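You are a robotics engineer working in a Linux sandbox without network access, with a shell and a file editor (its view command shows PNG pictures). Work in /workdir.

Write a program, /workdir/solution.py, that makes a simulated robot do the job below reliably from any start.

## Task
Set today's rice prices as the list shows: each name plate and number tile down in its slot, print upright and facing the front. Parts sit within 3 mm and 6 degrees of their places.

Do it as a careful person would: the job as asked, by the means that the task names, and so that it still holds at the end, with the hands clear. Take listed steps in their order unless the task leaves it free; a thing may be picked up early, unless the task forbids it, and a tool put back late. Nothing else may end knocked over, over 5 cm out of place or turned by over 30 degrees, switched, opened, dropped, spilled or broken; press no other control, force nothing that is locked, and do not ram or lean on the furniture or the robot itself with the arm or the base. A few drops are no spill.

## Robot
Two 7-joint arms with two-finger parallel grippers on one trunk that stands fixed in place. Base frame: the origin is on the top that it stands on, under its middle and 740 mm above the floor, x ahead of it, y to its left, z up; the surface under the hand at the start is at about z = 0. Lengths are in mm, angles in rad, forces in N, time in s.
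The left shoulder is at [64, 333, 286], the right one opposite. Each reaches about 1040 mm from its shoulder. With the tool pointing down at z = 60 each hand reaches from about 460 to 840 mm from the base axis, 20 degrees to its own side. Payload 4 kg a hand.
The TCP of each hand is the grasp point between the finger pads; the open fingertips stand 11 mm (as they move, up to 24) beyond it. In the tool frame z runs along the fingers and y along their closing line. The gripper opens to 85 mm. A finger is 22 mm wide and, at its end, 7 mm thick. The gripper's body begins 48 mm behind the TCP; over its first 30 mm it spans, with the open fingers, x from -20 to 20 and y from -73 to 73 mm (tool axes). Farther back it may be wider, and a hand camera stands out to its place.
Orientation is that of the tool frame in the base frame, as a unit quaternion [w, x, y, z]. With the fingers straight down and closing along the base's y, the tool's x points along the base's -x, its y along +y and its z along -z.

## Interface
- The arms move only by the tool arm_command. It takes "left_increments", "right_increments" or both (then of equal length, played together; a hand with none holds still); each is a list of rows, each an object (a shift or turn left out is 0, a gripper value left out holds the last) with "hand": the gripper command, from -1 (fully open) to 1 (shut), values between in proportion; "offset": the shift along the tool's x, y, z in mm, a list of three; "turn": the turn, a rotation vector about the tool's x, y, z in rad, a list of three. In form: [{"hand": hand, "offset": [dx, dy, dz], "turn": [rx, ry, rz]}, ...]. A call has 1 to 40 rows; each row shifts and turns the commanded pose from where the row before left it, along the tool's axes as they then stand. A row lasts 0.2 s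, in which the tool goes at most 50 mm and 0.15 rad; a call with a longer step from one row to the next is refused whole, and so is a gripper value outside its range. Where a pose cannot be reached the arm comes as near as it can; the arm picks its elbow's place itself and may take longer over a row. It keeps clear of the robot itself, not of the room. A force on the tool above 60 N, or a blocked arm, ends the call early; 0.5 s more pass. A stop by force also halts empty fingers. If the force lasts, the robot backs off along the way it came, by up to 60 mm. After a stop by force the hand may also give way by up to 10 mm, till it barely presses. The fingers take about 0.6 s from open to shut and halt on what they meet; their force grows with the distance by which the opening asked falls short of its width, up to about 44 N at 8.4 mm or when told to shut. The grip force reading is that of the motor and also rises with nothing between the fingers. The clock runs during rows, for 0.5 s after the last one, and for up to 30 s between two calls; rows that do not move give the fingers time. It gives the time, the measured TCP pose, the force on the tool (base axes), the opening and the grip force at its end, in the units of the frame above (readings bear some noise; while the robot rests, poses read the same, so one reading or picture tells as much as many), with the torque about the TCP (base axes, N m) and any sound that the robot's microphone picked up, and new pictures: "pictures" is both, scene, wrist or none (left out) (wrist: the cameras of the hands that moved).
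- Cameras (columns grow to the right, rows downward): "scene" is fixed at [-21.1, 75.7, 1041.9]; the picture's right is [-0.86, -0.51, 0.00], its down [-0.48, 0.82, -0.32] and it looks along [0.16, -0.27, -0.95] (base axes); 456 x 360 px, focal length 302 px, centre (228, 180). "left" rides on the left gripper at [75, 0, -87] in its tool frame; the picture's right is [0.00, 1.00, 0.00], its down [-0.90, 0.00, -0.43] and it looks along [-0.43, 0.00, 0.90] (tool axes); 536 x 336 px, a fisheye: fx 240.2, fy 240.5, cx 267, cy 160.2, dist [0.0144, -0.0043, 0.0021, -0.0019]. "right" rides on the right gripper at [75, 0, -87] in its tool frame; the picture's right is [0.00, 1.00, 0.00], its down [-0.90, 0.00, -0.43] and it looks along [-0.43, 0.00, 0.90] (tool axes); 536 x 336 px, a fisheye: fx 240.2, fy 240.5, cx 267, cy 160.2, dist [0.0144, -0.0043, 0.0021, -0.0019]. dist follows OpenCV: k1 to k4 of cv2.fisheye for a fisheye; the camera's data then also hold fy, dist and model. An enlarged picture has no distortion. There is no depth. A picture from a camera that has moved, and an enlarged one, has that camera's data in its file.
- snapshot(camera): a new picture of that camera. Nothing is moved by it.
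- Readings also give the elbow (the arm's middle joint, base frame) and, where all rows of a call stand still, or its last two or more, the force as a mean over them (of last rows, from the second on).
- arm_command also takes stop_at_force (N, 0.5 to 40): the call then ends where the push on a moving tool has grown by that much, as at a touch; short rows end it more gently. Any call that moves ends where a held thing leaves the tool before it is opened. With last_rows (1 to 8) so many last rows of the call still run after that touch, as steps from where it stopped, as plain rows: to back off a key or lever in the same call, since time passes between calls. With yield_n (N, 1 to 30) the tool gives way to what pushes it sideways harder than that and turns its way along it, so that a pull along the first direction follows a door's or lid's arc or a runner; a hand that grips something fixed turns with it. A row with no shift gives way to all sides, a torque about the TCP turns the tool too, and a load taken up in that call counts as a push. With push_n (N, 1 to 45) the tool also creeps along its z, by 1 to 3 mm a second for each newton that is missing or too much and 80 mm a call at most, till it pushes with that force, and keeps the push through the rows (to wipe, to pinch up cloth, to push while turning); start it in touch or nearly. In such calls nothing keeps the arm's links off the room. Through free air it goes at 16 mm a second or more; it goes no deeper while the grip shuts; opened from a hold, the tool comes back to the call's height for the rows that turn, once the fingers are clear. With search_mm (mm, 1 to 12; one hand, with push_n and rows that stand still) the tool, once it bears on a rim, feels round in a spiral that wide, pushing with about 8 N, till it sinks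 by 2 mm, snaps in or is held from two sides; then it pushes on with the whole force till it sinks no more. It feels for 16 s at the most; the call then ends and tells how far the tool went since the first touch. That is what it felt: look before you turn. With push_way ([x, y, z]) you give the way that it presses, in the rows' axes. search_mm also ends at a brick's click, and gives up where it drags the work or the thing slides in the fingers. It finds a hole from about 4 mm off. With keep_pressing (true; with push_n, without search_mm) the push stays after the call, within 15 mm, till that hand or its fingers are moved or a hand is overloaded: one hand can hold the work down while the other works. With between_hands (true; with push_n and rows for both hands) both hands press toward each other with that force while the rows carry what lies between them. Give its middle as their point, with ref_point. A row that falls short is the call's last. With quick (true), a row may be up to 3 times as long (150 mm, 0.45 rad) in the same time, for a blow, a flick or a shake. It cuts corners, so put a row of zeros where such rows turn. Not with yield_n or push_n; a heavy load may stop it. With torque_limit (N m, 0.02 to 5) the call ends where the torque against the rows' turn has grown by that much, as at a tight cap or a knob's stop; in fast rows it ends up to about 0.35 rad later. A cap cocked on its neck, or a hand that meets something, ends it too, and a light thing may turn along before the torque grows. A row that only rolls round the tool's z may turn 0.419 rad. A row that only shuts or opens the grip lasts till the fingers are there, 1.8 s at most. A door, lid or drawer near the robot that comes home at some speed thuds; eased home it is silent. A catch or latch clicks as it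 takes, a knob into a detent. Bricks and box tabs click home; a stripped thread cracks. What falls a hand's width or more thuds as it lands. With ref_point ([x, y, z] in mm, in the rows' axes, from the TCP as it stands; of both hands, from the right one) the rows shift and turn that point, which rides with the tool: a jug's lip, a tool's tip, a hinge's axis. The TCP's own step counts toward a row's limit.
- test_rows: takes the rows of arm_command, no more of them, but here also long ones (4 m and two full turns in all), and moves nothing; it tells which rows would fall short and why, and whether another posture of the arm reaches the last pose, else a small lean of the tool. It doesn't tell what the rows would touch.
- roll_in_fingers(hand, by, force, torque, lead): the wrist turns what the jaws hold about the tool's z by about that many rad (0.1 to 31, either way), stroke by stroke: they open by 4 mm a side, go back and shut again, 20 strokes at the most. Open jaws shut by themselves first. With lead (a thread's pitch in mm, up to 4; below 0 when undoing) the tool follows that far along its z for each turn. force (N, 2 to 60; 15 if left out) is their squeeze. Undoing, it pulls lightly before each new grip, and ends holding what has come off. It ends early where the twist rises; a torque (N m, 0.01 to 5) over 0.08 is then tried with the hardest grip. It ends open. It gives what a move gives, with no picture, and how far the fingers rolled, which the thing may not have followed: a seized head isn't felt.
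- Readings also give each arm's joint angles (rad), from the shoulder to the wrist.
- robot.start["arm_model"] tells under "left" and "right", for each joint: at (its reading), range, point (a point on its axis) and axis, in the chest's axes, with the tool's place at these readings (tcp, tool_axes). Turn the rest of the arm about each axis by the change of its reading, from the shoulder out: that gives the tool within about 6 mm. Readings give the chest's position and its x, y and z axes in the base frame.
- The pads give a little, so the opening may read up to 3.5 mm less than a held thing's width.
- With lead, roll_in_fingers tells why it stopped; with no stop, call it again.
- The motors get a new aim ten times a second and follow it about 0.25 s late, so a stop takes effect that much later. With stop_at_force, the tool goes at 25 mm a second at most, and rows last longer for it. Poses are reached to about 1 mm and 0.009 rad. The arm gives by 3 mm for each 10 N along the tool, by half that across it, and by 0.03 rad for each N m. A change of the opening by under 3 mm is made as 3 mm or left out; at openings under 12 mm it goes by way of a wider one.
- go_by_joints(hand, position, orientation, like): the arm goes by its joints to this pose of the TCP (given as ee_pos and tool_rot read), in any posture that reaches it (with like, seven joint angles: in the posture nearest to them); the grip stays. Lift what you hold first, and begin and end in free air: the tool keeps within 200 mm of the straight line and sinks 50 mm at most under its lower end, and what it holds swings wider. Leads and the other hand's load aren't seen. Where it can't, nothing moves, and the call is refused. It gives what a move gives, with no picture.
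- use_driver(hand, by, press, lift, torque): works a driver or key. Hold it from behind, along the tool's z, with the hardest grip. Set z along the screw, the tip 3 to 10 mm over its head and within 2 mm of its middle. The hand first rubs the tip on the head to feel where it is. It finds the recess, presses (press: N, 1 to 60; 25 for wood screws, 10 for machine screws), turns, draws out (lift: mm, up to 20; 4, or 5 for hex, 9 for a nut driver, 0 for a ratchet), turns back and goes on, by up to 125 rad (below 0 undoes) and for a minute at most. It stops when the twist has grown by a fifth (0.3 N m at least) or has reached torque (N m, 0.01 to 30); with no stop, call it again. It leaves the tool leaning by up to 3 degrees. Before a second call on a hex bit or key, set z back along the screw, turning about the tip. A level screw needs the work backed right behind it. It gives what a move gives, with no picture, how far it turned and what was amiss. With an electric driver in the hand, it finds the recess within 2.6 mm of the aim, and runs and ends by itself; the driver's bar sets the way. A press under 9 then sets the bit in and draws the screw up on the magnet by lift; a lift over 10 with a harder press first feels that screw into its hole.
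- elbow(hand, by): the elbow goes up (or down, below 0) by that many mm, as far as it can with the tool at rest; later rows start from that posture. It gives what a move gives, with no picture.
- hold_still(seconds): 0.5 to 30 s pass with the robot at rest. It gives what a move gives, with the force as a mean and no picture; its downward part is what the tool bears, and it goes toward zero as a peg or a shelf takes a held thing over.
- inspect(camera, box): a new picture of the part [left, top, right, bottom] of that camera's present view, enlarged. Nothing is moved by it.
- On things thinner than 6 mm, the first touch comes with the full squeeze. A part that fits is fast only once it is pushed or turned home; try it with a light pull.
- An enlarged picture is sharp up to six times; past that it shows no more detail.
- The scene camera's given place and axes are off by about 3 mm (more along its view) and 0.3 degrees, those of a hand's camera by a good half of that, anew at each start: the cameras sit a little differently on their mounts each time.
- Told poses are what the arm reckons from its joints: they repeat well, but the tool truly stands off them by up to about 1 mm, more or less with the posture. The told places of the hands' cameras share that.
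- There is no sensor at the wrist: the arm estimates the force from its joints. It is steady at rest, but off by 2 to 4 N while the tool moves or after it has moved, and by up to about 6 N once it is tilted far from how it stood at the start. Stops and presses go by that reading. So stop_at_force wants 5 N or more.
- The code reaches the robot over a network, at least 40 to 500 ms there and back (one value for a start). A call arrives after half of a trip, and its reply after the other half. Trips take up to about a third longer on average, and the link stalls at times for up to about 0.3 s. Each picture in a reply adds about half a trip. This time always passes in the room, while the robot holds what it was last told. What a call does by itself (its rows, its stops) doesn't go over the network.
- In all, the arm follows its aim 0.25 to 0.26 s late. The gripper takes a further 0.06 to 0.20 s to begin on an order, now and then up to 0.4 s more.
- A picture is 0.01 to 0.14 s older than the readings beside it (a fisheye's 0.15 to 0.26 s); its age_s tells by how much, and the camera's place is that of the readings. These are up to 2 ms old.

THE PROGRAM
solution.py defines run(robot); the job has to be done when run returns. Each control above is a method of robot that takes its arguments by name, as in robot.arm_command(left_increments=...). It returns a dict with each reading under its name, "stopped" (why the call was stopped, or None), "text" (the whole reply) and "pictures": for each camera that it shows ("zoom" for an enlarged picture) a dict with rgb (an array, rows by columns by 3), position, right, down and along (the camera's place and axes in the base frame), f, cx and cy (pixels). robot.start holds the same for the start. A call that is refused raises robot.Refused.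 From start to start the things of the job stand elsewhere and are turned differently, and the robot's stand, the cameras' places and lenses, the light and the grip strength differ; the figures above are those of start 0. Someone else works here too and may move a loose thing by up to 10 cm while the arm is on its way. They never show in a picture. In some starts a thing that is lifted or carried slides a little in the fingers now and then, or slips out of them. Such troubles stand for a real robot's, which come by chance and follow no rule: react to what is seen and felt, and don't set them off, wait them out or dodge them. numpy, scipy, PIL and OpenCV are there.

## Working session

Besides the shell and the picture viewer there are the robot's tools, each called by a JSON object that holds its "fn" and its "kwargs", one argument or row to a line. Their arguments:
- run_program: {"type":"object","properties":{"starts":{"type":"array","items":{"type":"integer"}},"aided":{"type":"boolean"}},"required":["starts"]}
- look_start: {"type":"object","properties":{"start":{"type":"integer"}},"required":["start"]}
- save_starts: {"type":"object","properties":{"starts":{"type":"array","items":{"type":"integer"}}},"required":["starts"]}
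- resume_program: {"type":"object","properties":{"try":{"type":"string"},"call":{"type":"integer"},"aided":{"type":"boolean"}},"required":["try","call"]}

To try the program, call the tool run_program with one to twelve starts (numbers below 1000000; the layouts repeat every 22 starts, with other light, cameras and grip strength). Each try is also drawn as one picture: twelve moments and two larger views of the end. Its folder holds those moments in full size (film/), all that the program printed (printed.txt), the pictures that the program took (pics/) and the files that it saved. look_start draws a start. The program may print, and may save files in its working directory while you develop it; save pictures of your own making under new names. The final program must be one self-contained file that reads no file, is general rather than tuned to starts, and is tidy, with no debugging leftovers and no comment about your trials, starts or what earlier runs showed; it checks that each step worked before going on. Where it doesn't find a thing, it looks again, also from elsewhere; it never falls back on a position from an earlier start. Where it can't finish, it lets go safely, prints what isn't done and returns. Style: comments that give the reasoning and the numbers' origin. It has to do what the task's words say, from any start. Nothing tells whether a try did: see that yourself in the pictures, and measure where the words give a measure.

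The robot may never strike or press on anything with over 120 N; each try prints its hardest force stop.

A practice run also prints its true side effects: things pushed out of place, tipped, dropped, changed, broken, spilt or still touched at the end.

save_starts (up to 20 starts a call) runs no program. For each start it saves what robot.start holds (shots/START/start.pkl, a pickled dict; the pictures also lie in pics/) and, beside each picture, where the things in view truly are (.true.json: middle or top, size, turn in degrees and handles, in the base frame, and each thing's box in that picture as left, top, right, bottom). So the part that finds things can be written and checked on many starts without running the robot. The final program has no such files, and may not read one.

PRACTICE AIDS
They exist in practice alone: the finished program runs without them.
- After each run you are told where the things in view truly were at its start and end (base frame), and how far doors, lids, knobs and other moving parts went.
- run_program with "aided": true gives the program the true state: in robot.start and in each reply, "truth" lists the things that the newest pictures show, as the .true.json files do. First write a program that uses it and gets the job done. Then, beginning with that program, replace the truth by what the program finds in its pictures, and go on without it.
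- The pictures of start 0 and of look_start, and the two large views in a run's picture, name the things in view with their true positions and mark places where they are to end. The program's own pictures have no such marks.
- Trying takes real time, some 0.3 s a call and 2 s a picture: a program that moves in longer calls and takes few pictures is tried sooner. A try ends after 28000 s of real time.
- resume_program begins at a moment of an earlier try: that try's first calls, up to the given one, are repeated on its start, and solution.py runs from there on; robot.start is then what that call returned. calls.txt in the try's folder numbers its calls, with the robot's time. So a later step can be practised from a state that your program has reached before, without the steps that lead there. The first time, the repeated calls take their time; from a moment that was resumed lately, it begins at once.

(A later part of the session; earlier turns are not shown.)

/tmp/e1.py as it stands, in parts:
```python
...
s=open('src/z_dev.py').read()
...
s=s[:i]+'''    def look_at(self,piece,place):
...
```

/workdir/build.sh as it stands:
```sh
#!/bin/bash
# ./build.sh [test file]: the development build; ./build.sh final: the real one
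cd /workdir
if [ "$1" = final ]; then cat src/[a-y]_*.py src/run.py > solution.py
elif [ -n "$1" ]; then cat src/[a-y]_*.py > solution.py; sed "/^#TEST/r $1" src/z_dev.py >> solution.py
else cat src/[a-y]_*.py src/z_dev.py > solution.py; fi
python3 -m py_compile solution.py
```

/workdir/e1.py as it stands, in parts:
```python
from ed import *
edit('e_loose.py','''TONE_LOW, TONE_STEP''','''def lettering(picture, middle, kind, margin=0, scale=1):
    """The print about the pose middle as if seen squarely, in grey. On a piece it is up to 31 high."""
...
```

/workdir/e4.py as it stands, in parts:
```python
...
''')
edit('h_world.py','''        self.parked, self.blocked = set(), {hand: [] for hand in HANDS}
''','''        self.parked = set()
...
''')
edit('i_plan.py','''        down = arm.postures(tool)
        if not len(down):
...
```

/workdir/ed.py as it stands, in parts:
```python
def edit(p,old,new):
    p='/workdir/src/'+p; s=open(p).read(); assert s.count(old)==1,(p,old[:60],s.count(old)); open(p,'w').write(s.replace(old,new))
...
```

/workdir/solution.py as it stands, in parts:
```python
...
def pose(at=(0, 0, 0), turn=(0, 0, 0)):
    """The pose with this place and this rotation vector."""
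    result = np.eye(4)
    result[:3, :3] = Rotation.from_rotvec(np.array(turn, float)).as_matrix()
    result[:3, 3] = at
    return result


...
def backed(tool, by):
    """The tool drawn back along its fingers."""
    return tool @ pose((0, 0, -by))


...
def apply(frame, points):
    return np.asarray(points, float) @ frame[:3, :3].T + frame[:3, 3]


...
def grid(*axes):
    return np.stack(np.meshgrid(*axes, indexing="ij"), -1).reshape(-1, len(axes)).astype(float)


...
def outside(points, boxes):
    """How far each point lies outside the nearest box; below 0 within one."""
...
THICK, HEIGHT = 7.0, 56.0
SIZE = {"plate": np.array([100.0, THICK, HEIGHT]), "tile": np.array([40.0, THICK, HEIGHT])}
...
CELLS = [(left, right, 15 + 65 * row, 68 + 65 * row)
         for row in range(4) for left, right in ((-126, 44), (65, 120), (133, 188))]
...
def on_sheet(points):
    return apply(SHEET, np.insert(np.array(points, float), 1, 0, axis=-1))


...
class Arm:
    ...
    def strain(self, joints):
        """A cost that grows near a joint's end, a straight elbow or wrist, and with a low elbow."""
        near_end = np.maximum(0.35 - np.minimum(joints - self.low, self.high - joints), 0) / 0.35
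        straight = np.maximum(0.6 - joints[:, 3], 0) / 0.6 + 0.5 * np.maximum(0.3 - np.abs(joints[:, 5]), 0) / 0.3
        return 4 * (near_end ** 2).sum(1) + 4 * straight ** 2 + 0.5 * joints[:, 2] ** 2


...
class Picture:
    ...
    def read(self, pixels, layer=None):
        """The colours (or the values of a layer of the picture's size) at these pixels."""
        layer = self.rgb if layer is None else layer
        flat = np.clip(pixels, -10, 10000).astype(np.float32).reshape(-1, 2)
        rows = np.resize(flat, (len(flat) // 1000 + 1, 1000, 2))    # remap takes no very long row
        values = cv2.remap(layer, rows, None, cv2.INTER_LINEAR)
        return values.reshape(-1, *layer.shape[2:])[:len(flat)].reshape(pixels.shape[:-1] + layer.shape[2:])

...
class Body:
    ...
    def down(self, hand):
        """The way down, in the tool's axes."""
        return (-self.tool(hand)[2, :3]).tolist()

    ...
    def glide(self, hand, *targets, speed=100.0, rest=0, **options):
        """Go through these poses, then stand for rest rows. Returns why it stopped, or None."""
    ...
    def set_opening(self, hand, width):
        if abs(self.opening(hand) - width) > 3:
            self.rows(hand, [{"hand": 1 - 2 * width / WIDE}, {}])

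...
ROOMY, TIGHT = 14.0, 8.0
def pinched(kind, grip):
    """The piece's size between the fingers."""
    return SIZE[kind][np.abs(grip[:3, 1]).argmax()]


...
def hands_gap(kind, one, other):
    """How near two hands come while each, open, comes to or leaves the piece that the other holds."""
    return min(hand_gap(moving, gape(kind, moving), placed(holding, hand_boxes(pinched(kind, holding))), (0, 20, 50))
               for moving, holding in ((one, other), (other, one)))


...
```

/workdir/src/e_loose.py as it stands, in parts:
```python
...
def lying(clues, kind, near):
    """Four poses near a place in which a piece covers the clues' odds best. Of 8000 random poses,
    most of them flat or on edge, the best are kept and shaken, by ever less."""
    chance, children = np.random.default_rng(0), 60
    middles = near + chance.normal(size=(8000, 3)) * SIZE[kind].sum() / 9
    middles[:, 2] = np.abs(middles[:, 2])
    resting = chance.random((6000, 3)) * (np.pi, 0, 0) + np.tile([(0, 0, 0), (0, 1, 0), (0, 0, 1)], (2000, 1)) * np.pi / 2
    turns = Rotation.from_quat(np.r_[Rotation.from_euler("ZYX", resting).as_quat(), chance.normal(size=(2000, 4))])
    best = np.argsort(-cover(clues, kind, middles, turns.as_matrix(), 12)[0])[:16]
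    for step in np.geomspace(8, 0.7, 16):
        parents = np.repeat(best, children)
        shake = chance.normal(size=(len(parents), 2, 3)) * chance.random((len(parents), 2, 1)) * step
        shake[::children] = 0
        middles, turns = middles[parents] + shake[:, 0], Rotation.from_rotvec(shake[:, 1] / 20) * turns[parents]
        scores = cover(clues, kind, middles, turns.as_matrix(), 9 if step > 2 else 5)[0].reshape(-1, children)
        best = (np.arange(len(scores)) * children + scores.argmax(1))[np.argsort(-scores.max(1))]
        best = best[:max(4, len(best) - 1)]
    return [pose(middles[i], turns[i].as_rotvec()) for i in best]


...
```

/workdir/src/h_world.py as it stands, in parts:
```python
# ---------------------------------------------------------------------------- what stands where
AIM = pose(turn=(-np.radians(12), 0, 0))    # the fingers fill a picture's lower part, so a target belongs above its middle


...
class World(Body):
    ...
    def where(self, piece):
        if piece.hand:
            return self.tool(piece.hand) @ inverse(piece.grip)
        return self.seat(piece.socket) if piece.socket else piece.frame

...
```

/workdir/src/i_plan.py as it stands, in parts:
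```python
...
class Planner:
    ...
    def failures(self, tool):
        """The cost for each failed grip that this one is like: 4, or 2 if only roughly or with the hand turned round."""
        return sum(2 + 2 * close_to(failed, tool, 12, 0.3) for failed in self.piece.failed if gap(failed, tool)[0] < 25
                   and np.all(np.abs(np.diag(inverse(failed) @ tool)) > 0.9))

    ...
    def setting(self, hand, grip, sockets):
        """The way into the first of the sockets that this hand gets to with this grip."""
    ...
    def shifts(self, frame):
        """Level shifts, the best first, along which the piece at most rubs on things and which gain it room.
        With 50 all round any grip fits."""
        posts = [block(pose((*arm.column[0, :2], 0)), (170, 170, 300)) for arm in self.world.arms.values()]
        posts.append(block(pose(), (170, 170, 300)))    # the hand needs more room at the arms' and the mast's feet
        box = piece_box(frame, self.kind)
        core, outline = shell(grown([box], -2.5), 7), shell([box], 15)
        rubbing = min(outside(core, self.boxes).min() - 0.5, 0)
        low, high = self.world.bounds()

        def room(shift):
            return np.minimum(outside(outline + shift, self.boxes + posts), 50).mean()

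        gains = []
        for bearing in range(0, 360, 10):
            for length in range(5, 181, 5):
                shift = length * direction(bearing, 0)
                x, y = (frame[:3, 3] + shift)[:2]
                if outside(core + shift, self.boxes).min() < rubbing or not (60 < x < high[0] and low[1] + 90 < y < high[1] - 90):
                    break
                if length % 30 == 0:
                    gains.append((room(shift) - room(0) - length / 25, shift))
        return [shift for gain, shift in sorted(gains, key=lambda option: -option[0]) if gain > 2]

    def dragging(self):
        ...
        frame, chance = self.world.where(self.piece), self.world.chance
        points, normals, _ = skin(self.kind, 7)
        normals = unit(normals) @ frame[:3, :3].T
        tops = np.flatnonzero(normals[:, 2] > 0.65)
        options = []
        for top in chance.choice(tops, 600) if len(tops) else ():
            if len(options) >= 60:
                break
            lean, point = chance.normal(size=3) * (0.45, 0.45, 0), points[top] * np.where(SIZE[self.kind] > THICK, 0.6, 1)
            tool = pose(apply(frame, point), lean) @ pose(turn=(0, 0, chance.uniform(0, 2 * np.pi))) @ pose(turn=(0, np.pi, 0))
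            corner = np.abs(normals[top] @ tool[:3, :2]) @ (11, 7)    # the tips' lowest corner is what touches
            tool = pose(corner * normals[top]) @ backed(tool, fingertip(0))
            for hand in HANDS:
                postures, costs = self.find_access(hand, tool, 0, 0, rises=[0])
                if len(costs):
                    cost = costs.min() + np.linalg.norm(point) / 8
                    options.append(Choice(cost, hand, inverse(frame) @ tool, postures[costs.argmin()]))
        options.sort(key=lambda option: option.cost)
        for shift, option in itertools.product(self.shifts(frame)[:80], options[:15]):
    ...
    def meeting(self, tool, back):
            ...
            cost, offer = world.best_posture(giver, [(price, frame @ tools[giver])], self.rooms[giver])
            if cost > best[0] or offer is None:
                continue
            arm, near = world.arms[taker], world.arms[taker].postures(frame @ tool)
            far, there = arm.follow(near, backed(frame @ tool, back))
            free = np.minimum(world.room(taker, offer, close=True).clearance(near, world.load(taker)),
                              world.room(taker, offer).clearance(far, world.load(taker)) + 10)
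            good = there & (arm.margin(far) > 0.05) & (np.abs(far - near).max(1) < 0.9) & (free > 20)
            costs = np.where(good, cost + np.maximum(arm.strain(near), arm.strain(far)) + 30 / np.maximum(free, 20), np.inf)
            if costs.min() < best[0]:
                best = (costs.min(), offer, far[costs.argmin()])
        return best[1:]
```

```bash
cd /workdir && cat src/j_survey.py
```

```text
# ---------------------------------------------------------------------------- surveying and searching
WAYS = [direction(0, 90)] + [direction(bearing, dip) for bearing in range(0, 360, 30) for dip in (75, 62, 50, 35)]
FROM_ABOVE = [(5 * (1 + way[2]), way) for way in WAYS if way[2] < -0.7]
# Where to look for each thing: about this x, within so many mm of it and degrees of facing the robot.
AREAS = {"list": (580, 180, 30), "board": (320, 220, 36), "tile": (320, 260, 54), "plate": (320, 260, 54)}
NAMES = {"list": "list", "board": "board", "tile": "tile holder", "plate": "plate holder"}
# A chance likeness is marked under 0.25; a thing that is there 0.4 to 0.8, and a piece 0.5 or more in good light.
FAINT, FOUND, PLAIN = 0.26, 0.33, 0.36


def is_seated(frame, seat):
    """A socket's play keeps a piece that is down in it within the task's 3 mm and 6 degrees. One that is
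    caught on the rim is at least 6 too high and 0.12 rad aslant. The limits lie in between, and beyond
    what a picture errs by (2.5 mm, 0.04 rad)."""
    return close_to(frame, seat, 4.5, 0.085)


class Surveyor(World):
    """Finds the things, reads the list, and searches for lost pieces."""

    def __init__(self, robot):
        super().__init__(robot)
        self.lookouts, self.overview, self.album = {}, [], []    # postures and pictures from before the work
        self.cells, self.samples, self.wanted = [], [], []       # for each cell its tone, its print and its piece
        self.usual, self.first_scenery = [], None

    def look_out(self):
        """Take the overview, which also tells each camera's colour cast."""
        for hand in HANDS:    # up and back is away from the list, which leans the other way
            tool = self.tool(hand)
            tool[0, 3], tool[2, 3] = min(tool[0, 3], 310), 410
            self.glide(hand, tool, speed=200, rest=2)
        self.lookouts = {hand: self.joints(hand) for hand in HANDS}
        self.overview = [self.snapshot(camera) for camera in CAMERAS]
        for camera, picture in zip(CAMERAS, self.overview):
            self.cast[camera] = picture.cast = colour_cast(picture)

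    def study(self, pictures):
        """Find the things, beginning with these pictures, and look at each from close by."""
        self.frames, self.parked, self.album = {}, set(), pictures
        for owner, (x, depth, yaw_span) in AREAS.items():
            self.find(owner, self.album, flat_pose(x, 0, -np.pi / 2), (depth, 800), yaw_span)
        for hand in HANDS:
            self.calibrate(hand)
        self.read_list()
        for kind in BASES:
            self.read_holder(kind)
        self.match()
        self.learn_scenery()

    def survey(self):
        """Up to three tries: from the overview, and then from places along the table that chance varies.
        The scene camera may be 15 off at the table, too much for finding things by their edges."""
        self.look_out()
        for attempt in range(3):
            try:
                places = self.chance.normal(grid([330], (-450, -150, 150, 450)), 30)
                return self.study(list(self.from_above(places)) if attempt else self.overview[1:])
            except MISHAPS as trouble:
                print(trouble)
        raise Hopeless("the survey has failed three times")

    def from_above(self, places):
        """For each place (x, y) a picture from high above it."""
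        for x, y in places:
            for hand in first(1, self.views(np.array([x, y, 0]), 500, FROM_ABOVE)):
                yield self.snapshot(hand)

    def find(self, owner, pictures, middle, extent, yaw_span):
        """Find a thing within extent of the pose middle. While in doubt, add pictures from elsewhere."""
        more = self.from_above(middle[:2, 3] + grid((-0.3, 0.3), (0, -0.55, 0.55)) * extent)
        while True:
            frame, sure = self.thing(owner).find(pictures, middle, extent, yaw_span, self.boxes(but=owner))
            added = None if sure > PLAIN else next(more, None)
            if added is None:
                break
            pictures.append(added)
        if sure < FAINT:
            raise Trouble(f"the {NAMES[owner]} is not to be seen")
        self.frames[owner] = frame

    def find_again(self, owner, hand):
        """A thing may have been moved by 100 and turned."""
        last = self.frames[owner]
        self.find(owner, [self.snapshot(hand), *self.from_above([last[:2, 3]])], last, (130, 130), 45)

    def close_up(self, hand, points):
        self.album.append(self.zoom(hand, points))
        return self.album[-1]

    def calibrate(self, hand):
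        """A camera sits a few mm off its told place, more than the slots' lead-in. Views of the board
        with the hand turned three ways tell the camera's place from the board's."""
        board, start = self.thing("board"), self.frames["board"]
        rims, sightings = shell(placed(start, RIM_BOXES), 50), []
        for roll in (0, 90, 180):
            for _ in first(2, self.views(rims.mean(0), 270, FROM_ABOVE, [hand], (roll - 22, roll, roll + 22))):
                picture = self.close_up(hand, rims)
                frame, _ = board.settle([picture], start, 12)
                frame, support = board.polish([picture], frame, (3, 3, 3, 0.01, 0.01, 0.01))
                if support > 0.45:
                    sightings += board.sight([picture], frame, 3.0, ())
                    sightings[-1].lock(frame, 0.6)
                    break
        if len(sightings) < 2:
            raise Trouble(f"the {hand} camera does not make out the board")
        # Expected sizes: the board stands level on the table; the mount's errors are as the manual says.
        scale = np.array([10, 10, 0.5, 0.0005, 0.0005, 0.05, 1.8, 1.8, 1.8, 0.003, 0.003, 0.003])

        def poses(change):
            return nudged(start, (change * scale)[:6]), nudged(np.eye(4), (change * scale)[6:])

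        def misfit(change, firm):    # the edges of one view share that view's pose error, so they count less
            frame, mount = poses(change)
            return np.concatenate([0.3 * seen.misfit(frame, seen.picture.told @ mount, firm)
                                   for seen in sightings] + [change])

        rough = least_squares(misfit, np.zeros(12), args=(True,)).x
        self.frames["board"], self.mount[hand] = poses(least_squares(misfit, rough, args=(False,)).x)

    def front_ways(self, owner, dips):
        """Ways to look at a thing: best squarely at its front, at the first dip."""
        facing = np.degrees(yaw_of(self.frames[owner])) + 90
        return [(abs(aside) / 25 + abs(dip - dips[0]) / 20, direction(facing + aside, dip))
                for aside in (0, -25, 25, -50, 50, -75, 75) for dip in dips]

    def read_list(self):
        """Each cell's tone, from its margins, and its print at the sizes that it may have on a piece:
        from 1.2 times smaller, or for a long name up to 1.5."""
        sheet = list_thing()
        margins = np.array([on_sheet(grid((left + 4, left + 7, right - 7, right - 4), np.linspace(low + 4, top - 4, 15)))
                            for left, right, low, top in CELLS])
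        middle = apply(self.frames["list"], margins.mean((0, 1)))
        for hand in first(4, self.views(middle, 430, self.front_ways("list", (40, 30, 55)), rolls=(-90, 90))):
            picture = self.close_up(hand, apply(self.frames["list"], on_sheet(grid((-150, 215), (-5, 280)))))
            frame, _ = sheet.settle([picture], self.frames["list"], 12)
            frame, support = sheet.polish([picture], frame, (3, 3, 3, 0.02, 0.01, 0.02))
            seen = [points[picture.sees(points)] for points in apply(frame, margins)]
            if support > 0.55 and min(map(len, seen)) >= 20:
                self.cells = [np.median(picture.tone_at(points), axis=0) for points in seen]
                middles = [frame @ SHEET @ pose((np.mean(cell[:2]), 0, np.mean(cell[2:]))) for cell in CELLS]
                self.samples = [[lettering(picture, middle, kind, scale=scale) for scale in np.arange(1.2, 1.5, 0.015)]
                                for middle, (kind, _) in zip(middles, SLOTS)]
                return
            self.find_again("list", hand)
        raise Trouble("the list cannot be read")

    def read_holder(self, kind):
        """Each piece's tone and print. Brown on wood has weak edges, so the second round asks less of them."""
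        holder, pieces = self.thing(kind), [piece for piece in self.pieces if piece.kind == kind]
        for enough in (0.5, PLAIN):
            middle = apply(self.frames[kind], 38 * UP)
            for hand in first(2, self.views(middle, 290, self.front_ways(kind, (60, 72, 85)))):
                picture = self.close_up(hand, shell(placed(self.frames[kind], holder.boxes), 100))
                frame, support = holder.settle([picture], self.frames[kind], 12, self.boxes(but=kind))
                found = [top_tone(picture, kind, frame @ SOCKETS[piece.socket][1]) for piece in pieces]
                if support > enough and all(tone is not None for tone in found):
                    self.frames[kind] = frame
                    for piece, tone in zip(pieces, found):
                        piece.tone = tone
                        self.compare(picture, piece)
                    return
                self.find_again(kind, hand)
        raise Trouble(f"the pieces in the {NAMES[kind]} cannot be made out")

    def correlations(self, picture, piece, number):
        """How like the piece's print is to that of this cell, for each 0.5 of shift within 5 of its place,
        which is 6 above the front's middle. The same print gives 0.9 or more, and another name under 0.5."""
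        front = lettering(picture, self.where(piece) @ pose((0, -THICK / 2, 6)), piece.kind, margin=5)
        return np.max([cv2.matchTemplate(front, sample, cv2.TM_CCOEFF_NORMED) for sample in self.samples[number]], 0)

    def compare(self, picture, piece):
        """Note how like the print is to each cell's. It may be seen edge on, so the best of all views counts."""
        for number, (kind, _) in enumerate(SLOTS):
            if kind == piece.kind:
                piece.likeness[number] = max(piece.likeness[number], self.correlations(picture, piece, number).max())

    def match(self):
        """Give each cell its own piece, by print and colour together: 5, 6 and 8 are alike in shape, and
        cream looks white in strong light. Of two equal pieces, the one that is set already stays."""
        costs = [[tone_gap(piece.tone, self.cells[number]) ** 2 - 0.2 * ramp(piece.likeness[number], 0.5, 0.9)
                  - 0.03 * (piece.socket == ("board", number)) + 100 * (piece.kind != kind) for piece in self.pieces]
                 for number, (kind, _) in enumerate(SLOTS)]
        chosen = [self.pieces[number] for number in linear_sum_assignment(costs)[1]]
        for number, piece in enumerate(chosen):    # a piece's tone lies within about 0.2 of one of its cell's shades
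            if tone_gap(shades(self.cells[number]), piece.tone).min() > 0.35 and piece.likeness[number] < 0.85:
                raise Trouble(f"no piece is like cell {number + 1} of the list")
        self.wanted = chosen
        for piece in self.pieces:
            paints = [piece.tone] + [cell for cell, wanted in zip(self.cells, self.wanted) if wanted is piece]
            piece.shades = np.concatenate([shades(tone) for tone in paints])
            piece.density = tone_density(piece.shades, (1, 2, 2.4))

    def scenery(self, but=None):
        """What pictures should show but for this piece, as groups of boxes and their tone densities."""
        groups = [placed(self.frames[owner], boxes) for owner, boxes in (
            ("list", grown(LIST_BOXES[:1], 3)), ("list", grown(LIST_BOXES[1:], 2)), ("board", STEP_BOXES),
            ("board", grown(RIM_BOXES, 1)), ("plate", BODIES["plate"]), ("tile", BODIES["tile"]))]
        pieces = self.others(but)
        return (groups + [[piece_box(self.where(piece), piece.kind)] for piece in pieces],
                self.usual + [piece.density for piece in pieces])

    def learn_scenery(self):
        """The tones of the table with its clutter, and of the six groups that are not pieces."""
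        groups, _ = self.scenery()
        labels = np.concatenate([picture.render(groups)[1].ravel() for picture in self.album])
        seen = np.concatenate([picture.tones().reshape(-1, 3) for picture in self.album])
        self.usual = [tone_density(seen[labels == label], (1.5, 0.8, 0.8)) for label in range(7)]
        self.usual[1] += sum(piece.density for piece in self.wanted)    # the sheet shows the pieces' likenesses
        self.first_scenery = self.scenery()

    # ------------------------------------------------------------------------ loose pieces
    def clues(self, piece, pictures, scenery=None):
        return [Clue(picture, *(scenery or self.scenery(piece)), piece.density) for picture in pictures]

    def changes(self, piece, pictures):
        """Clues to what is new since the overview, from those of the pictures that were taken from the same place."""
        old, new = sum(self.first_scenery[0], []), sum(self.scenery(piece)[0], [])
        apart = cdist(*[[middle[:3, 3] for middle, _ in boxes] for boxes in (old, new)]) > 5
        moved = [*itertools.compress(old, apart.all(1)), *itertools.compress(new, apart.all(0))]
        return [change_clue(clue, before, moved) for clue, before in zip(self.clues(piece, pictures), self.overview)
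                if close_to(clue.picture.told, before.told, 5, 0.02)]

    def look_round(self):
        """The overview anew. A holder may have been moved meanwhile; from this far, 8 mm is still in doubt."""
        for hand in sorted(HANDS, key=lambda hand: hand in self.parked):
            with contextlib.suppress(NoWay):
                self.travel(hand, self.lookouts[hand])
        pictures = [self.snapshot(camera) for camera in CAMERAS]
        for kind in BASES:
            frame, sure = self.thing(kind).find(pictures[1:], self.frames[kind], (130, 130), 45, self.boxes(but=kind))
            if sure > PLAIN and not close_to(frame, self.frames[kind], 8, 0.06):
                self.frames[kind] = frame
        return pictures

    def leads(self, piece):
        """Places at which a lost piece may be: where it rested, where the overview has changed, below where
        it slipped, and where its colour shows from above. It may fly and bounce some 300 far, rarely more."""
        last, (low, high) = piece.frame[:3, 3], self.bounds()
        places = grid(np.arange(0, high[0], 7), np.arange(low[1] - 150, high[1] + 150, 7), np.arange(4, 140, 7))
        weights = 1 / (1 + (np.linalg.norm(places - last, axis=1) / 500) ** 2)

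        def once(place):
            weights[np.linalg.norm((places - place)[:, :2], axis=1) < 50] = 0
            return place

        if self.leeway(piece, piece.frame).min() < 7:
            yield once(last)
        before = np.maximum(agreement(self.clues(piece, self.overview, self.first_scenery), places), 0)
        pictures = self.look_round()
        scores = agreement(self.clues(piece, pictures), places) + agreement(self.changes(piece, pictures), places)
        for _ in range(3):
            yield from map(once, peaks(places, (scores - before) * weights, 1))
        yield last * (1, 1, 0.4)
        spots = grid((130, 400), np.linspace(low[1] + 170, high[1] - 170, 4))
        for added in self.from_above([last[:2], *sorted(spots, key=lambda spot: np.linalg.norm(spot - last[:2]))]):
            pictures += [added, self.snapshot("scene")]
            for some in (pictures, pictures[-2:]):
                scores = agreement(self.clues(piece, some), places)
                yield from map(once, peaks(places, (scores - before) * weights, 1))

    def fit(self, piece, clues, frame, freedom):
        """The pose near frame at which the piece's edges fit, and a mark from 0 to 1 for how well
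        its edges and its colour are seen there. Of several views, two have to show the colour."""
        model, pictures = piece_model(piece.kind), [clue.picture for clue in clues]
        for _ in range(2):
            frame, support = model.polish(pictures, frame, freedom, self.boxes(but=piece))
        covers = np.array([cover([clue], piece.kind, frame[None, :3, 3], frame[None, :3, :3], 4) for clue in clues])
        shares = np.sort(covers[:, 0, 0] / np.maximum(covers[:, 1, 0], SIZE[piece.kind][0] * THICK))
        return frame, support * np.sqrt(max(shares[-2:].min(), 0))

    def leeway(self, piece, frame):
        """How far points 2 under the piece's surface would lie from the table and from all other things."""
        core = shell(grown([piece_box(frame, piece.kind)], -2), 10)
        return np.minimum(core[:, 2], outside(core, self.boxes(but=piece)))

    def best_pose(self, piece, pictures, place):
        """The pose near place that fits these pictures best, and its mark."""
        clues, boxes = self.clues(piece, pictures), self.boxes(but=piece)

        def loose(guess):    # it cannot reach into things, nor hang in the air, unless level on something unknown
            frame, sure = self.fit(piece, clues, guess, (3, 3, 3, 0.1, 0.1, 0.1))
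            free = self.leeway(piece, frame)
            sunk, hanging = ramp((free < 0).mean(), 0.05, 0.4), free.min() > 7 and abs(frame[2, 1]) < 0.98
            return frame, sure * (1 - 0.6 * sunk - 0.4 * hanging)

        seats = [self.seat(socket) for socket, (kind, _) in SOCKETS.items() if kind == piece.kind]
        results = [self.fit(piece, clues, seat, (1.5, 1, 1, 0.01, 0.01, 0.01)) for seat in seats
                   if outside(seat[:3, 3], boxes) > 0 and gap(seat, pose(place))[0] < 130]
        places = place * (1, 1, 0) + grid(np.arange(-90, 91, 4), np.arange(-90, 91, 4), np.arange(3, 150, 4))
        for spot in peaks(places, agreement(clues, places), 3):
            results += map(loose, lying(clues, piece.kind, spot))
        found = surest([(pose(place), 0)] + results)
        # A shadow's edge may have been taken for the piece's own, so poses close by get their chance.
        for _ in range(3 if found[1] > FOUND / 2 else 0):
            shakes = self.chance.normal(size=(10, 6)) * (3, 3, 3, 0.05, 0.05, 0.05)
            found = surest([found] + [loose(nudged(found[0], shake)) for shake in shakes])
        return found

    def look_at(self, piece, place):
        """Look closely at a place from three sides. Returns the piece's best pose there, its mark, and the
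        pictures. A face that has 15 rows amiss whichever way round is hardly that of a piece."""
        boxes, above = self.boxes(but=piece), place + 12 * UP
        hiding = [box for box in boxes if outside(above, [box]) > 0]
        ways = [(2 * self.chance.random() + 8 * abs(way[2] + 0.88)
                 + 4 * any(crossing(box, above, -way) < np.inf for box in hiding), way) for way in WAYS]
        around = place + grid((-90, 90), (-90, 90), (-10, 30))
        pictures = [self.zoom(hand, around) for hand in first(3, self.views(place, 260, ways, apart=40))]
        if len(pictures) < 2:
            return None, 0, pictures
        frame, sure = self.best_pose(piece, pictures, place)
        amiss = sum(against_flips(picture, piece.kind, frame, boxes) for picture in pictures).min()
        return frame, sure * (0.6 if amiss > 15 else 1), pictures

    def search(self, piece):
        """Follow the leads till the piece is found. A doubtful find has to wait for a few more leads."""
        for hand in HANDS:
            self.set_opening(hand, WIDE)
        frame, sure, pictures = None, 0, []
        for count, place in enumerate(self.leads(piece)):
            frame, sure, pictures = surest([(frame, sure, pictures), self.look_at(piece, place)])
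            if sure > max(0.48 - 0.05 * count, FOUND):
                break
        if sure < FAINT:
            raise Hopeless("it is lost and not to be seen")
        corners = shell([piece_box(frame, piece.kind)], 100)
        if corners[:, 2].max() < THICK + 3 and abs(frame[2, 1]) > 0.995:    # flat on the table, then exactly so
            x, y = unit(frame[:3, 0] * (1, 1, 0)), np.sign(frame[2, 1]) * UP
            frame = pose_of_axes((*frame[:2, 3], THICK / 2), x, y, np.cross(x, y))
        piece.rest(frame)
        self.read_print(piece, pictures)
        for socket, (kind, _) in SOCKETS.items():
            if kind == piece.kind and len(piece.likely_flips()) == 1 and is_seated(piece.frame, self.seat(socket)):
                piece.rest(None, socket)
                break

    def read_print(self, piece, pictures):
        """Which way round a loose piece is: from these pictures, or else from a look at each face."""
        piece.against = np.zeros(4)
        for picture in pictures:
            piece.learn(against_flips(picture, piece.kind, piece.frame, self.boxes(but=piece)))
        for normal in (piece.frame[:3, 1], -piece.frame[:3, 1]):
            if len(piece.likely_flips()) > 1 and abs(normal[2]) < 0.95:
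                ways = [(4 * (1 + way @ normal), way) for way in WAYS if way @ normal < -0.4]
                for hand in first(1, self.views(piece.frame[:3, 3], 230, ways)):
                    picture = self.zoom(hand, shell([piece_box(piece.frame, piece.kind)], 100))
                    piece.learn(against_flips(picture, piece.kind, piece.frame, self.boxes(but=piece)))
```

```bash
cd /workdir && cat src/k_job.py
```

```text
# ---------------------------------------------------------------------------- the job
ROUNDS = 4            # how often the list is gone through at most
PATIENCE = 20000.0    # real seconds after which no more steps are begun; the robot is stopped after 28000


class Job(Surveyor):
    """The steps that bring a piece nearer to its slot, each with its check, and their order."""

    def __init__(self, robot):
        super().__init__(robot)
        self.deadline = time.monotonic() + PATIENCE

    def measure(self, hand, socket):
        """Renew the socket's place from close by, which also cancels the arm's own error of about 1 mm.
        Edges that fit have a support of 0.5 or more, but for deep shade or a grazing view. In doubt, wide
        views have to agree with the new place, or else with the old one. Returns the picture."""
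        owner, joints = socket[0], self.joints(hand)
        old = self.frames[owner]
        picture = self.zoom(hand, apply(self.seat(socket), grid((-90, 90), (-75, 75), (-18, 28))))
        new, support = self.thing(owner).settle([picture], old, 6, self.boxes(but=owner))
        if support < 0.5 or not close_to(new, old, 5, 0.03):
            self.find_again(owner, hand)
            if support < FAINT or not close_to(new, self.frames[owner], 5, 0.03):
                new = old
            if not close_to(new, self.frames[owner], 5, 0.03):
                raise Trouble(f"the {NAMES[owner]} was not where it had been")
            self.go(hand, joints)
        self.frames[owner] = new
        return picture

    def shows_top(self, picture, piece):
        """Whether the piece's colour shows where its top should be, or that place is hidden."""
        tone = top_tone(picture, piece.kind, self.where(piece))
        return tone is None or tone_gap(piece.shades, tone).min() < 0.25

    def is_there(self, hand, piece):
        if piece.socket:
            return self.shows_top(self.measure(hand, piece.socket), piece)
        picture = self.zoom(hand, shell(grown([piece_box(piece.frame, piece.kind)], 15), 200))
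        return self.fit(piece, self.clues(piece, [picture]), piece.frame, (1, 1, 1, 0.02, 0.02, 0.02))[1] > FOUND / 3

    def try_way(self, hand, tool):
        """Ask the robot whether it will bring the waiting hand to this pose and back, both along the fingers
        and straight up. A hand that got stuck down there could only leave through other pieces."""
        if not self.can_glide(hand, raised(tool, LIFT), tool, backed(tool, 40), waiting(tool)):
            self.refused[hand].append(tool)
            raise NoWay(f"the robot will not let the {hand} hand go there")

    def pinch(self, hand, piece, grip):
        """Bring the open fingers round the piece, by feel and lined up anew 40 before it, and shut them."""
        frame, begin, opening = self.where(piece), self.tool(hand), self.opening(hand)
        tool = frame @ grip
        try:
            for back in (40, 0):
                if self.feel(hand, backed(tool, back)) > 3:
                    raise Trouble("the fingers met something on their way to it")
                if back:
                    self.reach(hand, backed(tool, back), within=1.0)
            self.rows(hand, [{"hand": 1}, {}])
            if not self.holds(hand, piece.kind, grip):
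                raise Trouble("the fingers missed it")
        except Trouble:
            piece.doubt(frame, grip)
            self.set_opening(hand, opening)
            self.glide(hand, backed(self.tool(hand), 40), begin)
            raise
        # The pads centre the piece; in their plane the grip is as the tool has come to stand.
        missed = apply(inverse(tool), self.tool(hand)[:3, 3]) * (1, 0, 1)
        piece.hand, piece.grip, piece.socket = hand, grip @ pose(missed), None

    def lift(self, hand, tool):
        """Rise to this pose, even if the piece slips out on the way."""
        try:
            self.reach(hand, tool)
        except Trouble:
            self.glide(hand, tool)
            raise

    def take(self, piece, choice):
        hand, grip = choice.hand, choice.grip
        self.set_opening(hand, pinched(piece.kind, grip) + choice.play)
        self.go(hand, choice.posture)
        if not self.is_there(hand, piece):
            piece.doubt(self.where(piece), grip)
            raise Trouble("it was not where it had been")
        self.try_way(hand, self.where(piece) @ grip)
        self.pinch(hand, piece, grip)
        self.lift(hand, raised(self.tool(hand), LIFT))

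    def drag(self, piece, choice, shift):
        """Press on the piece and draw it along. 8 N is twice the force reading's drift."""
        hand, frame = choice.hand, self.where(piece)
        self.set_opening(hand, 0)
        self.go(hand, choice.posture)
        piece.rest(frame, lost=True)
        try:
            if self.feel(hand, backed(frame @ choice.grip, -2)) > 8:
                raise Trouble("the fingers met something on their way to it")
            piece.frame = pose(shift) @ frame
            self.glide(hand, self.tool(hand), pose(shift) @ self.tool(hand), speed=30, push_n=8, push_way=self.down(hand))
        finally:
            self.glide(hand, backed(self.tool(hand), 30), waiting(self.tool(hand)))

    def insert(self, hand, seated):
        """Lower the piece by feel; tells whether it is in. On the rim or its lead-in the tool stops
        10 or more above its aim, while a piece that has slid in the fingers makes up to about 5.
        A mere brush with the lead-in stops it too, so it feels twice before it searches."""
        def is_in():
            return self.tool(hand)[2, 3] < seated[2, 3] + 6.5

        self.reach(hand, raised(seated, LIFT), raised(seated, SOCKET + 16), within=0.8)
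        for _ in range(2):
            self.feel(hand, raised(seated, -3))
            if is_in():
                return True
        self.rows(hand, [{}] * 3, push_n=10, push_way=self.down(hand), search_mm=4)
        return is_in()

    def let_go(self, piece, socket=None):
        hand, frame, wide = piece.hand, self.where(piece), gape(piece.kind, piece.grip)
        piece.rest(frame, socket, lost=socket is None)
        self.rows(hand, [{"hand": 1 - 2 * wide / WIDE}, {}])
        try:
            self.reach(hand, backed(self.tool(hand), 40), waiting(self.tool(hand)))
        except Trouble:    # then back the way it came
            self.reach(hand, raised(self.tool(hand), LIFT))

    def put(self, piece, choice):
        hand, socket = choice.hand, choice.socket
        self.go(hand, choice.posture)
        self.measure(hand, socket)
        seated = self.seat(socket) @ piece.grip
        self.try_way(hand, seated)
        try:
            if not self.insert(hand, seated):
                piece.shaky = True
                raise Trouble("it did not go into the socket")
        except Trouble:
            self.lift(hand, raised(seated, LIFT))
            raise
        self.let_go(piece, socket)
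        if not self.shows_top(self.zoom(hand, shell([piece_box(self.seat(socket), piece.kind)], 100)), piece):
            piece.rest(self.seat(socket), lost=True)
            raise Trouble("it does not stand in the socket")

    def gauge(self, piece, hands):
        """Measure the grip with these hands' cameras; tells whether the piece was made out. It can only
        have slid and turned in the pads' plane; whatever else the pictures show is the arms' own error."""
        frame = self.where(piece)
        box = piece_box(frame, piece.kind)
        pictures = [self.zoom(hand, shell(grown([box], 18), 200)) for hand in hands]
        clues = [held_clue(picture, box, piece.density) for picture in pictures]
        closing = np.rint(np.abs(piece.grip[:3, 1]))
        free = np.r_[1 - closing, closing]

        def slide(seen):
            change = inverse(frame) @ seen
            return np.r_[change[:3, 3], turn_of(change)] * free

        def merit(fit):
            """Seen edge on, a piece fits many poses nearly alike. So each of the first 20 mm of sliding,
            or of turning at 30 from the middle, has to better the mark by 0.012."""
            return fit[1] - 0.012 * min(np.linalg.norm(slide(fit[0]) * np.repeat((1, 30), 3)), 20)

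        seen, sure = max((self.fit(piece, clues, guess, np.repeat((1.5, 0.01), 3) * (1 + 2 * free))
                          for guess in [frame] + slid(clues, piece.kind, frame, free)), key=merit)
        if sure < FAINT:
            return False
        piece.grip = inverse(nudged(np.eye(4), slide(seen))) @ piece.grip
        if len(piece.likely_flips()) > 1:
            piece.learn(sum(against_flips(picture, piece.kind, seen, ()) for picture in pictures))
        return True

    def meet(self, piece, planner, tools, back):
        """Bring the other hand to wait before the first of these poses at the piece that it gets to."""
        giver = piece.hand
        for tool in tools:
            offer, wait = planner.meeting(tool, back)
            if offer is not None:
                self.go(giver, offer)
                self.travel(other_hand(giver), wait)
                return tool
        raise NoWay("the hands find no place to meet")

    def show(self, piece, planner):
        """Show the piece to the other hand's camera, since a hand's own sees it edge on. Chance has a
        say in the view, so that a second one differs from the first."""
        other = other_hand(piece.hand)
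        hiding = placed(piece.grip, hand_boxes(self.opening(piece.hand)))
        face = grid(*[np.linspace(-half, half, 7) for half in SIZE[piece.kind] / 2 * (1, 0, 1)])
        options = []
        for side, roll, lean in itertools.product((-1, 1), np.arange(4) * np.pi / 2, (-0.45, 0.45)):
            camera = backed(pose(turn=(side * np.pi / 2, 0, 0)) @ pose(turn=(0, 0, roll)) @ pose(turn=(lean, 0, 0)), 220)
            rays = face - camera[:3, 3]
            hidden = np.mean(np.min([crossing(box, camera[:3, 3], rays) for box in hiding], axis=0) < 1)
            options.append((hidden + 0.1 * side + 0.3 * self.chance.random(), camera @ AIM @ inverse(self.eye[other])))
        self.set_opening(other, WIDE)
        piece.shaky = False    # if the look fails, the next touch has to tell
        self.meet(piece, planner, [tool for _, tool in sorted(options, key=lambda option: option[0])], 0)
        if not self.gauge(piece, [other]):
            raise Trouble("it cannot be made out in the fingers")
        if len(piece.likely_flips()) > 1:    # take the likeliest way round; the last look at the board will tell
            piece.against[1:] += 6

    def hand_over(self, piece, planner):
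        giver, taker, held = piece.hand, other_hand(piece.hand), piece.grip
        self.set_opening(taker, THICK + 14)
        offered = itertools.chain(first(12, planner.receiving(giver, held)), first(12, planner.returning(giver, held)))
        grip = self.meet(piece, planner, offered, 100)
        self.gauge(piece, HANDS)
        if hands_gap(piece.kind, piece.grip, grip) < 2:
            piece.shaky = True
            raise Trouble("it has slid in the fingers")
        self.pinch(taker, piece, grip)
        try:
            self.rows(giver, [{"hand": 1 - 2 * gape(piece.kind, held) / WIDE}, {}])
        finally:
            self.lift(giver, backed(self.tool(giver), 100))

    def bare_spots(self, piece):
        """Places on the table, and costs that are low where nothing stands within 90: no known thing or lost
        piece, and in each picture of the overview only wood of an even tone. A carton's is like it, but uneven."""
        spots = grid(np.arange(140, 440, 20), np.arange(*self.bounds()[:, 1], 20), [0])
        around = (spots[:, None] + grid(np.arange(-90, 91, 15), np.arange(-90, 91, 15), [0])).reshape(-1, 3)
        lost = [piece_box(other.frame, other.kind) for other in self.pieces if other.lost]
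        known = grown(sum(self.first_scenery[0], []), 10)
        total = views = 0
        for picture in self.overview:
            seen = picture.sees(around, known).reshape(len(spots), -1)
            tone = picture.tone_at(around).reshape(len(spots), -1, 3)
            mean = (tone * seen[..., None]).sum(1, keepdims=True) / (seen.sum(1)[:, None, None] + 1e-9)
            uneven = np.linalg.norm(tone - mean, axis=2) + tone_gap(mean, WOOD)
            total, views = total + (uneven * seen).mean(1), views + seen.mean(1)
        unevenness = (total + 0.1) / (views + 0.2)    # a place that is hardly seen counts as uneven
        return spots, 30 * unevenness + 20 * ramp(outside(spots, self.boxes(but=piece) + lost), 90, 0)

    def lay_down(self, piece):
        """Lower the piece onto a bare place on the table, best a near one."""
        hand, (spots, costs) = piece.hand, self.bare_spots(piece)
        costs += np.abs(spots[:, 1] - self.where(piece)[1, 3]) / 400
        choices = [(cost, pose(spot + 220 * UP, (0, 0, roll)) @ pose(turn=(0, np.pi, 0)))
                   for cost, spot in zip(costs, spots) for roll in np.arange(4) * np.pi / 2]
        joints = self.best_posture(hand, choices, self.planning_room(hand))[1]
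        if joints is None:
            raise NoWay("there is no room to lay it down")
        self.go(hand, joints)
        self.feel(hand, raised(self.tool(hand), -220))
        self.let_go(piece)

    def put_down(self, piece):
        """Let go safely: in any free socket, or else on the table."""
        with contextlib.suppress(Trouble):
            planner = Planner(self, piece, piece.home)
            choice = planner.setting(piece.hand, piece.grip, planner.free_sockets())
            if choice and len(piece.likely_flips()) == 1:
                self.put(piece, choice)
        for _ in range(3):
            with contextlib.suppress(Trouble):
                if piece.hand:
                    self.lay_down(piece)

    def set_aside(self, other, piece, goal):
        """Move the other piece to a socket that is a hand's width, 130, from this one and from its goal."""
        box = piece_box(self.where(piece), piece.kind)
        sockets = [socket for socket in Planner(self, other, self.goal(other)).free_sockets() if socket != other.socket
                   and all(gap(self.seat(socket), frame)[0] > 130 for frame in (box[0], self.seat(goal)))]
        way_up = [piece_box(raised(self.where(other), rise), other.kind) for rise in (0, HEIGHT)]
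        if sockets:
            self.place(other, sockets[0])
        if outside(shell([box], 5), way_up).min() < 4:    # it may have leant on the other
            piece.rest(box[0], lost=True)
        if other.socket not in sockets:
            raise Hopeless(f"the {other} is in its way")

    def free(self, piece, planner):
        """Make room round a piece that no grip gets at. One that lies on top of something falls if it
        is dragged off, so for that one this is the last resort."""
        choice, shift = planner.dragging()
        blocker = None if choice and piece.frame[2, 3] < 20 else planner.blocker()
        if not (choice or blocker):
            raise Hopeless("no grip gets at it, and it cannot be dragged out")
        return self.set_aside(blocker, piece, planner.goal) if blocker else self.drag(piece, choice, shift)

    def advance(self, piece, goal):
        """Do the next step for this piece, whatever state it is in."""
        if piece.lost:
            return self.search(piece)
        planner = Planner(self, piece, goal)
        if piece.hand and (piece.shaky or len(piece.likely_flips()) > 1):
            return self.show(piece, planner)
        if piece.hand:
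            choice = planner.outlet(piece.hand, piece.grip)
            return self.put(piece, choice) if choice else self.hand_over(piece, planner)
        for other in self.pieces:
            if other.socket == goal:
                return self.set_aside(other, piece, goal)
        choice = planner.taking()
        if piece.socket and not (choice and planner.is_free(goal)):
            raise Hopeless("there is no way to its slot")
        return self.take(piece, choice) if choice else self.free(piece, planner)

    def place(self, piece, goal):
        """A piece takes two steps, or about six after a slip; 40 leave room for several mishaps. After
        the same trouble for the third time the piece has to wait for the next round."""
        troubles = []
        for _ in range(40):
            if piece.socket == goal or time.monotonic() > self.deadline:
                break
            try:
                self.advance(piece, goal)
            except MISHAPS as trouble:
                print(f"{piece}: {trouble}")
                troubles += [] if isinstance(trouble, Slip) else [str(trouble)[:30]]
                if isinstance(trouble, Hopeless) or troubles.count(str(trouble)[:30]) == 3:
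                    break
        if piece.hand:
            self.put_down(piece)

    def stands_right(self, picture, piece):
        """Whether the picture shows the list's print, upright, within 3 of its place. Failing that, it has to
        show the piece's edges in the slot, and its print no other way than it should be. What was known of
        the print before counts for 12 rows at most, half of a clear view's."""
        marks = self.correlations(picture, piece, piece.socket[1])
        if marks[4:-4, 4:-4].max() >= max(marks.max(), 0.85):
            return True
        clues, others = self.clues(piece, [picture]), self.boxes(but=piece)
        known = np.minimum(piece.against - piece.against[0], 12)
        for lean in (0, -0.08, 0.08):    # as far as the slot's play of 0.9 lets it lean
            seat = self.seat(piece.socket) @ pose(-23 * UP, (lean, 0, 0)) @ pose(23 * UP)
            frame = piece_model(piece.kind).align([picture], seat, (5, 0, 14, 0, 0.12, 0), others)
            frame, sure = self.fit(piece, clues, frame, (2, 0.5, 2, 0.01, 0.03, 0.01))
            against = known + against_flips(picture, piece.kind, frame, others)
            if sure > FOUND and is_seated(frame, seat) and against[0] + 8 < against[1:].min():
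                return True
        return False

    def check(self):
        """Look at the board from its front, from up to four places. A piece that none of them shows
        upright in its slot counts as lost, and so gets a closer look in the next round. The prints are
        read again too: pieces that were taken for each other then get their right slots as goals."""
        doubtful = [piece for piece in self.wanted if piece.socket and piece.socket[0] == "board"]
        board = self.thing("board")
        outline = shell(placed(self.frames["board"], board.boxes), 100)
        for hand in HANDS:
            self.set_opening(hand, WIDE)
        for hand in first(4, self.views(outline.mean(0), 290, self.front_ways("board", (50, 60, 40, 68)))):
            picture = self.zoom(hand, outline)
            frame, support = board.settle([picture], self.frames["board"], 6)
            if support > 0.42:
                self.frames["board"] = frame
                for piece in doubtful:
                    self.compare(picture, piece)
                self.match()
                doubtful = [piece for piece in doubtful if not self.stands_right(picture, piece)]
            if not doubtful:
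                return
        for piece in doubtful:
            print(f"{piece}: it is not seen to stand right")
            piece.rest(self.where(piece), lost=True)

    def goal(self, piece):
        return ("board", self.wanted.index(piece)) if piece in self.wanted else piece.home

    def undone(self):
        """The pieces that are not where they belong. Strays come first, as they may be in the way. Then,
        from the low step up, no set piece is taller than the next, so the hand has most room."""
        pieces = [piece for piece in self.pieces if piece.socket != self.goal(piece)]
        return sorted(pieces, key=lambda piece: (piece.socket is not None, self.goal(piece)))

    def work(self):
        self.survey()
        for _ in range(ROUNDS):
            tried = []    # one that was set, but then set aside for another, gets a new turn in the same round
            while pieces := [piece for piece in self.undone() if piece not in tried]:
                self.place(pieces[0], self.goal(pieces[0]))
                tried += [pieces[0]] if pieces[0] in self.undone() else []
            with contextlib.suppress(*MISHAPS):
                self.check()
                if not self.undone():
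                    return

    def finish(self):
        """Let go of whatever is still held, and take the hands clear."""
        for piece in self.pieces:
            if piece.hand:
                self.put_down(piece)
        for hand in sorted(HANDS, key=lambda hand: hand in self.parked):
            with contextlib.suppress(Trouble):
                self.park(hand)

    def report(self):
        if not self.wanted:
            print("Not done: no piece has been set.")
        for piece in self.undone():
            owner, number = self.goal(piece)
            print(f"Not done: the {piece} is not seen to stand in slot {number + 1} of the {NAMES[owner]}.")
        if self.wanted and not self.undone():
            print("All prices are set.")
```

```bash
cd /workdir && cp -r src keep/src_ctx10 && cat > /tmp/tidy.py <<'EOF'
from ed import *
edit('e_loose.py',
'''    resting = chance.random((6000, 3)) * (np.pi, 0, 0) + np.tile([(0, 0, 0), (0, 1, 0), (0, 0, 1)], (2000, 1)) * np.pi / 2
''',
'''    sides = np.tile([(0, 0, 0), (0, 1, 0), (0, 0, 1)], (2000, 1)) * np.pi / 2
    resting = chance.random((6000, 3)) * (np.pi, 0, 0) + sides
''')
edit('h_world.py',
'''AIM = pose(turn=(-np.radians(12), 0, 0))    # the fingers fill a picture's lower part, so a target belongs above its middle
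''',
'''# The fingers fill a picture's lower part, so a target belongs above its middle.
AIM = pose(turn=(-np.radians(12), 0, 0))
''')
edit('i_plan.py',
'''        """The cost for each failed grip that this one is like: 4, or 2 if only roughly or with the hand turned round."""
''',
'''        """A cost for each failed grip that this one is like: 4, or 2 if only roughly or with the hand reversed."""
''')
edit('i_plan.py',
'''            if pinched(self.kind, other) == THICK and self.setting(hand, other, self.relays if relayed else [self.goal]) \\
                    and hands_gap(self.kind, grip, other) > 4:
''',
'''            if pinched(self.kind, other) == THICK \\
                    and self.setting(hand, other, self.relays if relayed else [self.goal]) \\
                    and hands_gap(self.kind, grip, other) > 4:
''')
edit('i_plan.py',
'''                if outside(core + shift, self.boxes).min() < rubbing or not (60 < x < high[0] and low[1] + 90 < y < high[1] - 90):
''',
'''                in_bounds = 60 < x < high[0] and low[1] + 90 < y < high[1] - 90
                if not in_bounds or outside(core + shift, self.boxes).min() < rubbing:
''')
edit('i_plan.py',
'''            lean, point = chance.normal(size=3) * (0.45, 0.45, 0), points[top] * np.where(SIZE[self.kind] > THICK, 0.6, 1)
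            tool = pose(apply(frame, point), lean) @ pose(turn=(0, 0, chance.uniform(0, 2 * np.pi))) @ pose(turn=(0, np.pi, 0))
''',
'''            lean, roll = chance.normal(size=3) * (0.45, 0.45, 0), chance.uniform(0, 2 * np.pi)
            point = points[top] * np.where(SIZE[self.kind] > THICK, 0.6, 1)    # well in from the edges
            tool = pose(apply(frame, point), lean) @ pose(turn=(0, 0, roll)) @ pose(turn=(0, np.pi, 0))
''')
edit('i_plan.py',
'''            costs = np.where(good, cost + np.maximum(arm.strain(near), arm.strain(far)) + 30 / np.maximum(free, 20), np.inf)
''',
'''            costs = cost + np.maximum(arm.strain(near), arm.strain(far))
            costs += np.where(good, 30 / np.maximum(free, 20), np.inf)
''')
edit('j_survey.py',
'''        margins = np.array([on_sheet(grid((left + 4, left + 7, right - 7, right - 4), np.linspace(low + 4, top - 4, 15)))
                            for left, right, low, top in CELLS])
''',
'''        margins = on_sheet([grid((left + 4, left + 7, right - 7, right - 4), np.linspace(low + 4, top - 4, 15))
                            for left, right, low, top in CELLS])
''')
edit('k_job.py',
'''            self.glide(hand, self.tool(hand), pose(shift) @ self.tool(hand), speed=30, push_n=8, push_way=self.down(hand))
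''',
'''            tool = self.tool(hand)
            self.glide(hand, tool, pose(shift) @ tool, speed=30, push_n=8, push_way=self.down(hand))
''')
edit('k_job.py',
'''            camera = backed(pose(turn=(side * np.pi / 2, 0, 0)) @ pose(turn=(0, 0, roll)) @ pose(turn=(lean, 0, 0)), 220)
''',
'''            square = pose(turn=(side * np.pi / 2, 0, 0)) @ pose(turn=(0, 0, roll))
            camera = backed(square @ pose(turn=(lean, 0, 0)), 220)
''')
edit('k_job.py', 'self.set_opening(taker, THICK + 14)', 'self.set_opening(taker, THICK + ROOMY)')
EOF
PYTHONPATH=/workdir python3 /tmp/tidy.py && awk 'length>120 {print FILENAME": "FNR}' src/[a-y]_*.py; ./build.sh final && wc solution.py && (python3 -m pyflakes solution.py 2>&1 | head) ; grep -n -i -E "open\(|pickle|truth|imwrite|debug|start [0-9]|trial|run [0-9]|TODO" solution.py; tail -20 solution.py; cp solution.py keep/final_c.py
```

```text
  2491  16735 135315 solution.py
python3.13: No module named pyflakes
404:        def is_open(*nodes):
411:        if is_open(begin, end):
416:            if there and self.arm.margin(via) > 0.05 and is_bent(via) and is_open(begin, via, end):
431:            if not (is_bent(node) and is_open(way[-1], node)):
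435:            if is_open(node, rest[-1]):
440:                                       if is_open(whole[short[-1]], whole[k])), short[-1] + 1))
                self.park(hand)

    def report(self):
        if not self.wanted:
            print("Not done: no piece has been set.")
        for piece in self.undone():
            owner, number = self.goal(piece)
            print(f"Not done: the {piece} is not seen to stand in slot {number + 1} of the {NAMES[owner]}.")
        if self.wanted and not self.undone():
            print("All prices are set.")


def run(robot):
    job = Job(robot)
    try:
        job.work()
    except MISHAPS as trouble:
        print(trouble)
    job.finish()
    job.report()
```

```bash
cd /workdir && python3 - <<'EOF'
import ast, re, collections
src=open('solution.py').read()
t=ast.parse(src)
names=collections.Counter()
for n in ast.walk(t):
    if isinstance(n,ast.Name) and isinstance(n.ctx,ast.Load): names[n.id]+=1
    if isinstance(n,ast.Attribute) and isinstance(n.ctx,ast.Load): names[n.attr]+=1
for n in ast.walk(t):
    if isinstance(n,(ast.FunctionDef,ast.ClassDef)) and not names[n.name] and not n.name.startswith('__'): print('unused def',n.name)
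    if isinstance(n,ast.Name) and isinstance(n.ctx,ast.Store) and not names[n.id]: print('unused var',n.id,n.lineno) if n.id!='_' else None
    if isinstance(n,ast.Attribute) and isinstance(n.ctx,ast.Store) and not names[n.attr]: print('unused attr',n.attr,n.lineno)
    if isinstance(n,(ast.Import,ast.ImportFrom)):
        for a in n.names:
            if not names[a.asname or a.name]: print('unused import',a.name)
# unused locals / args
for f in ast.walk(t):
    if isinstance(f,ast.FunctionDef):
        loads={n.id for n in ast.walk(f) if isinstance(n,ast.Name) and isinstance(n.ctx,ast.Load)}
        stores={n.id for n in ast.walk(f) if isinstance(n,ast.Name) and isinstance(n.ctx,ast.Store)}|{a.arg for a in f.args.args}
        un=stores-loads-{'_','self'}
        if un: print(f.name,f.lineno,un)
import solution as s, numpy as np
a=s.on_sheet([s.grid((l+4,l+7,r-7,r-4),np.linspace(lo+4,t-4,15)) for l,r,lo,t in s.CELLS])
b=np.array([s.on_sheet(s.grid((l+4,l+7,r-7,r-4),np.linspace(lo+4,t-4,15))) for l,r,lo,t in s.CELLS])
print(a.shape,np.abs(a-b).max())
EOF
```

```text
unused var score 741
unused var score 745
guesses 724 {'score'}
(12, 60, 3) 0.0
```

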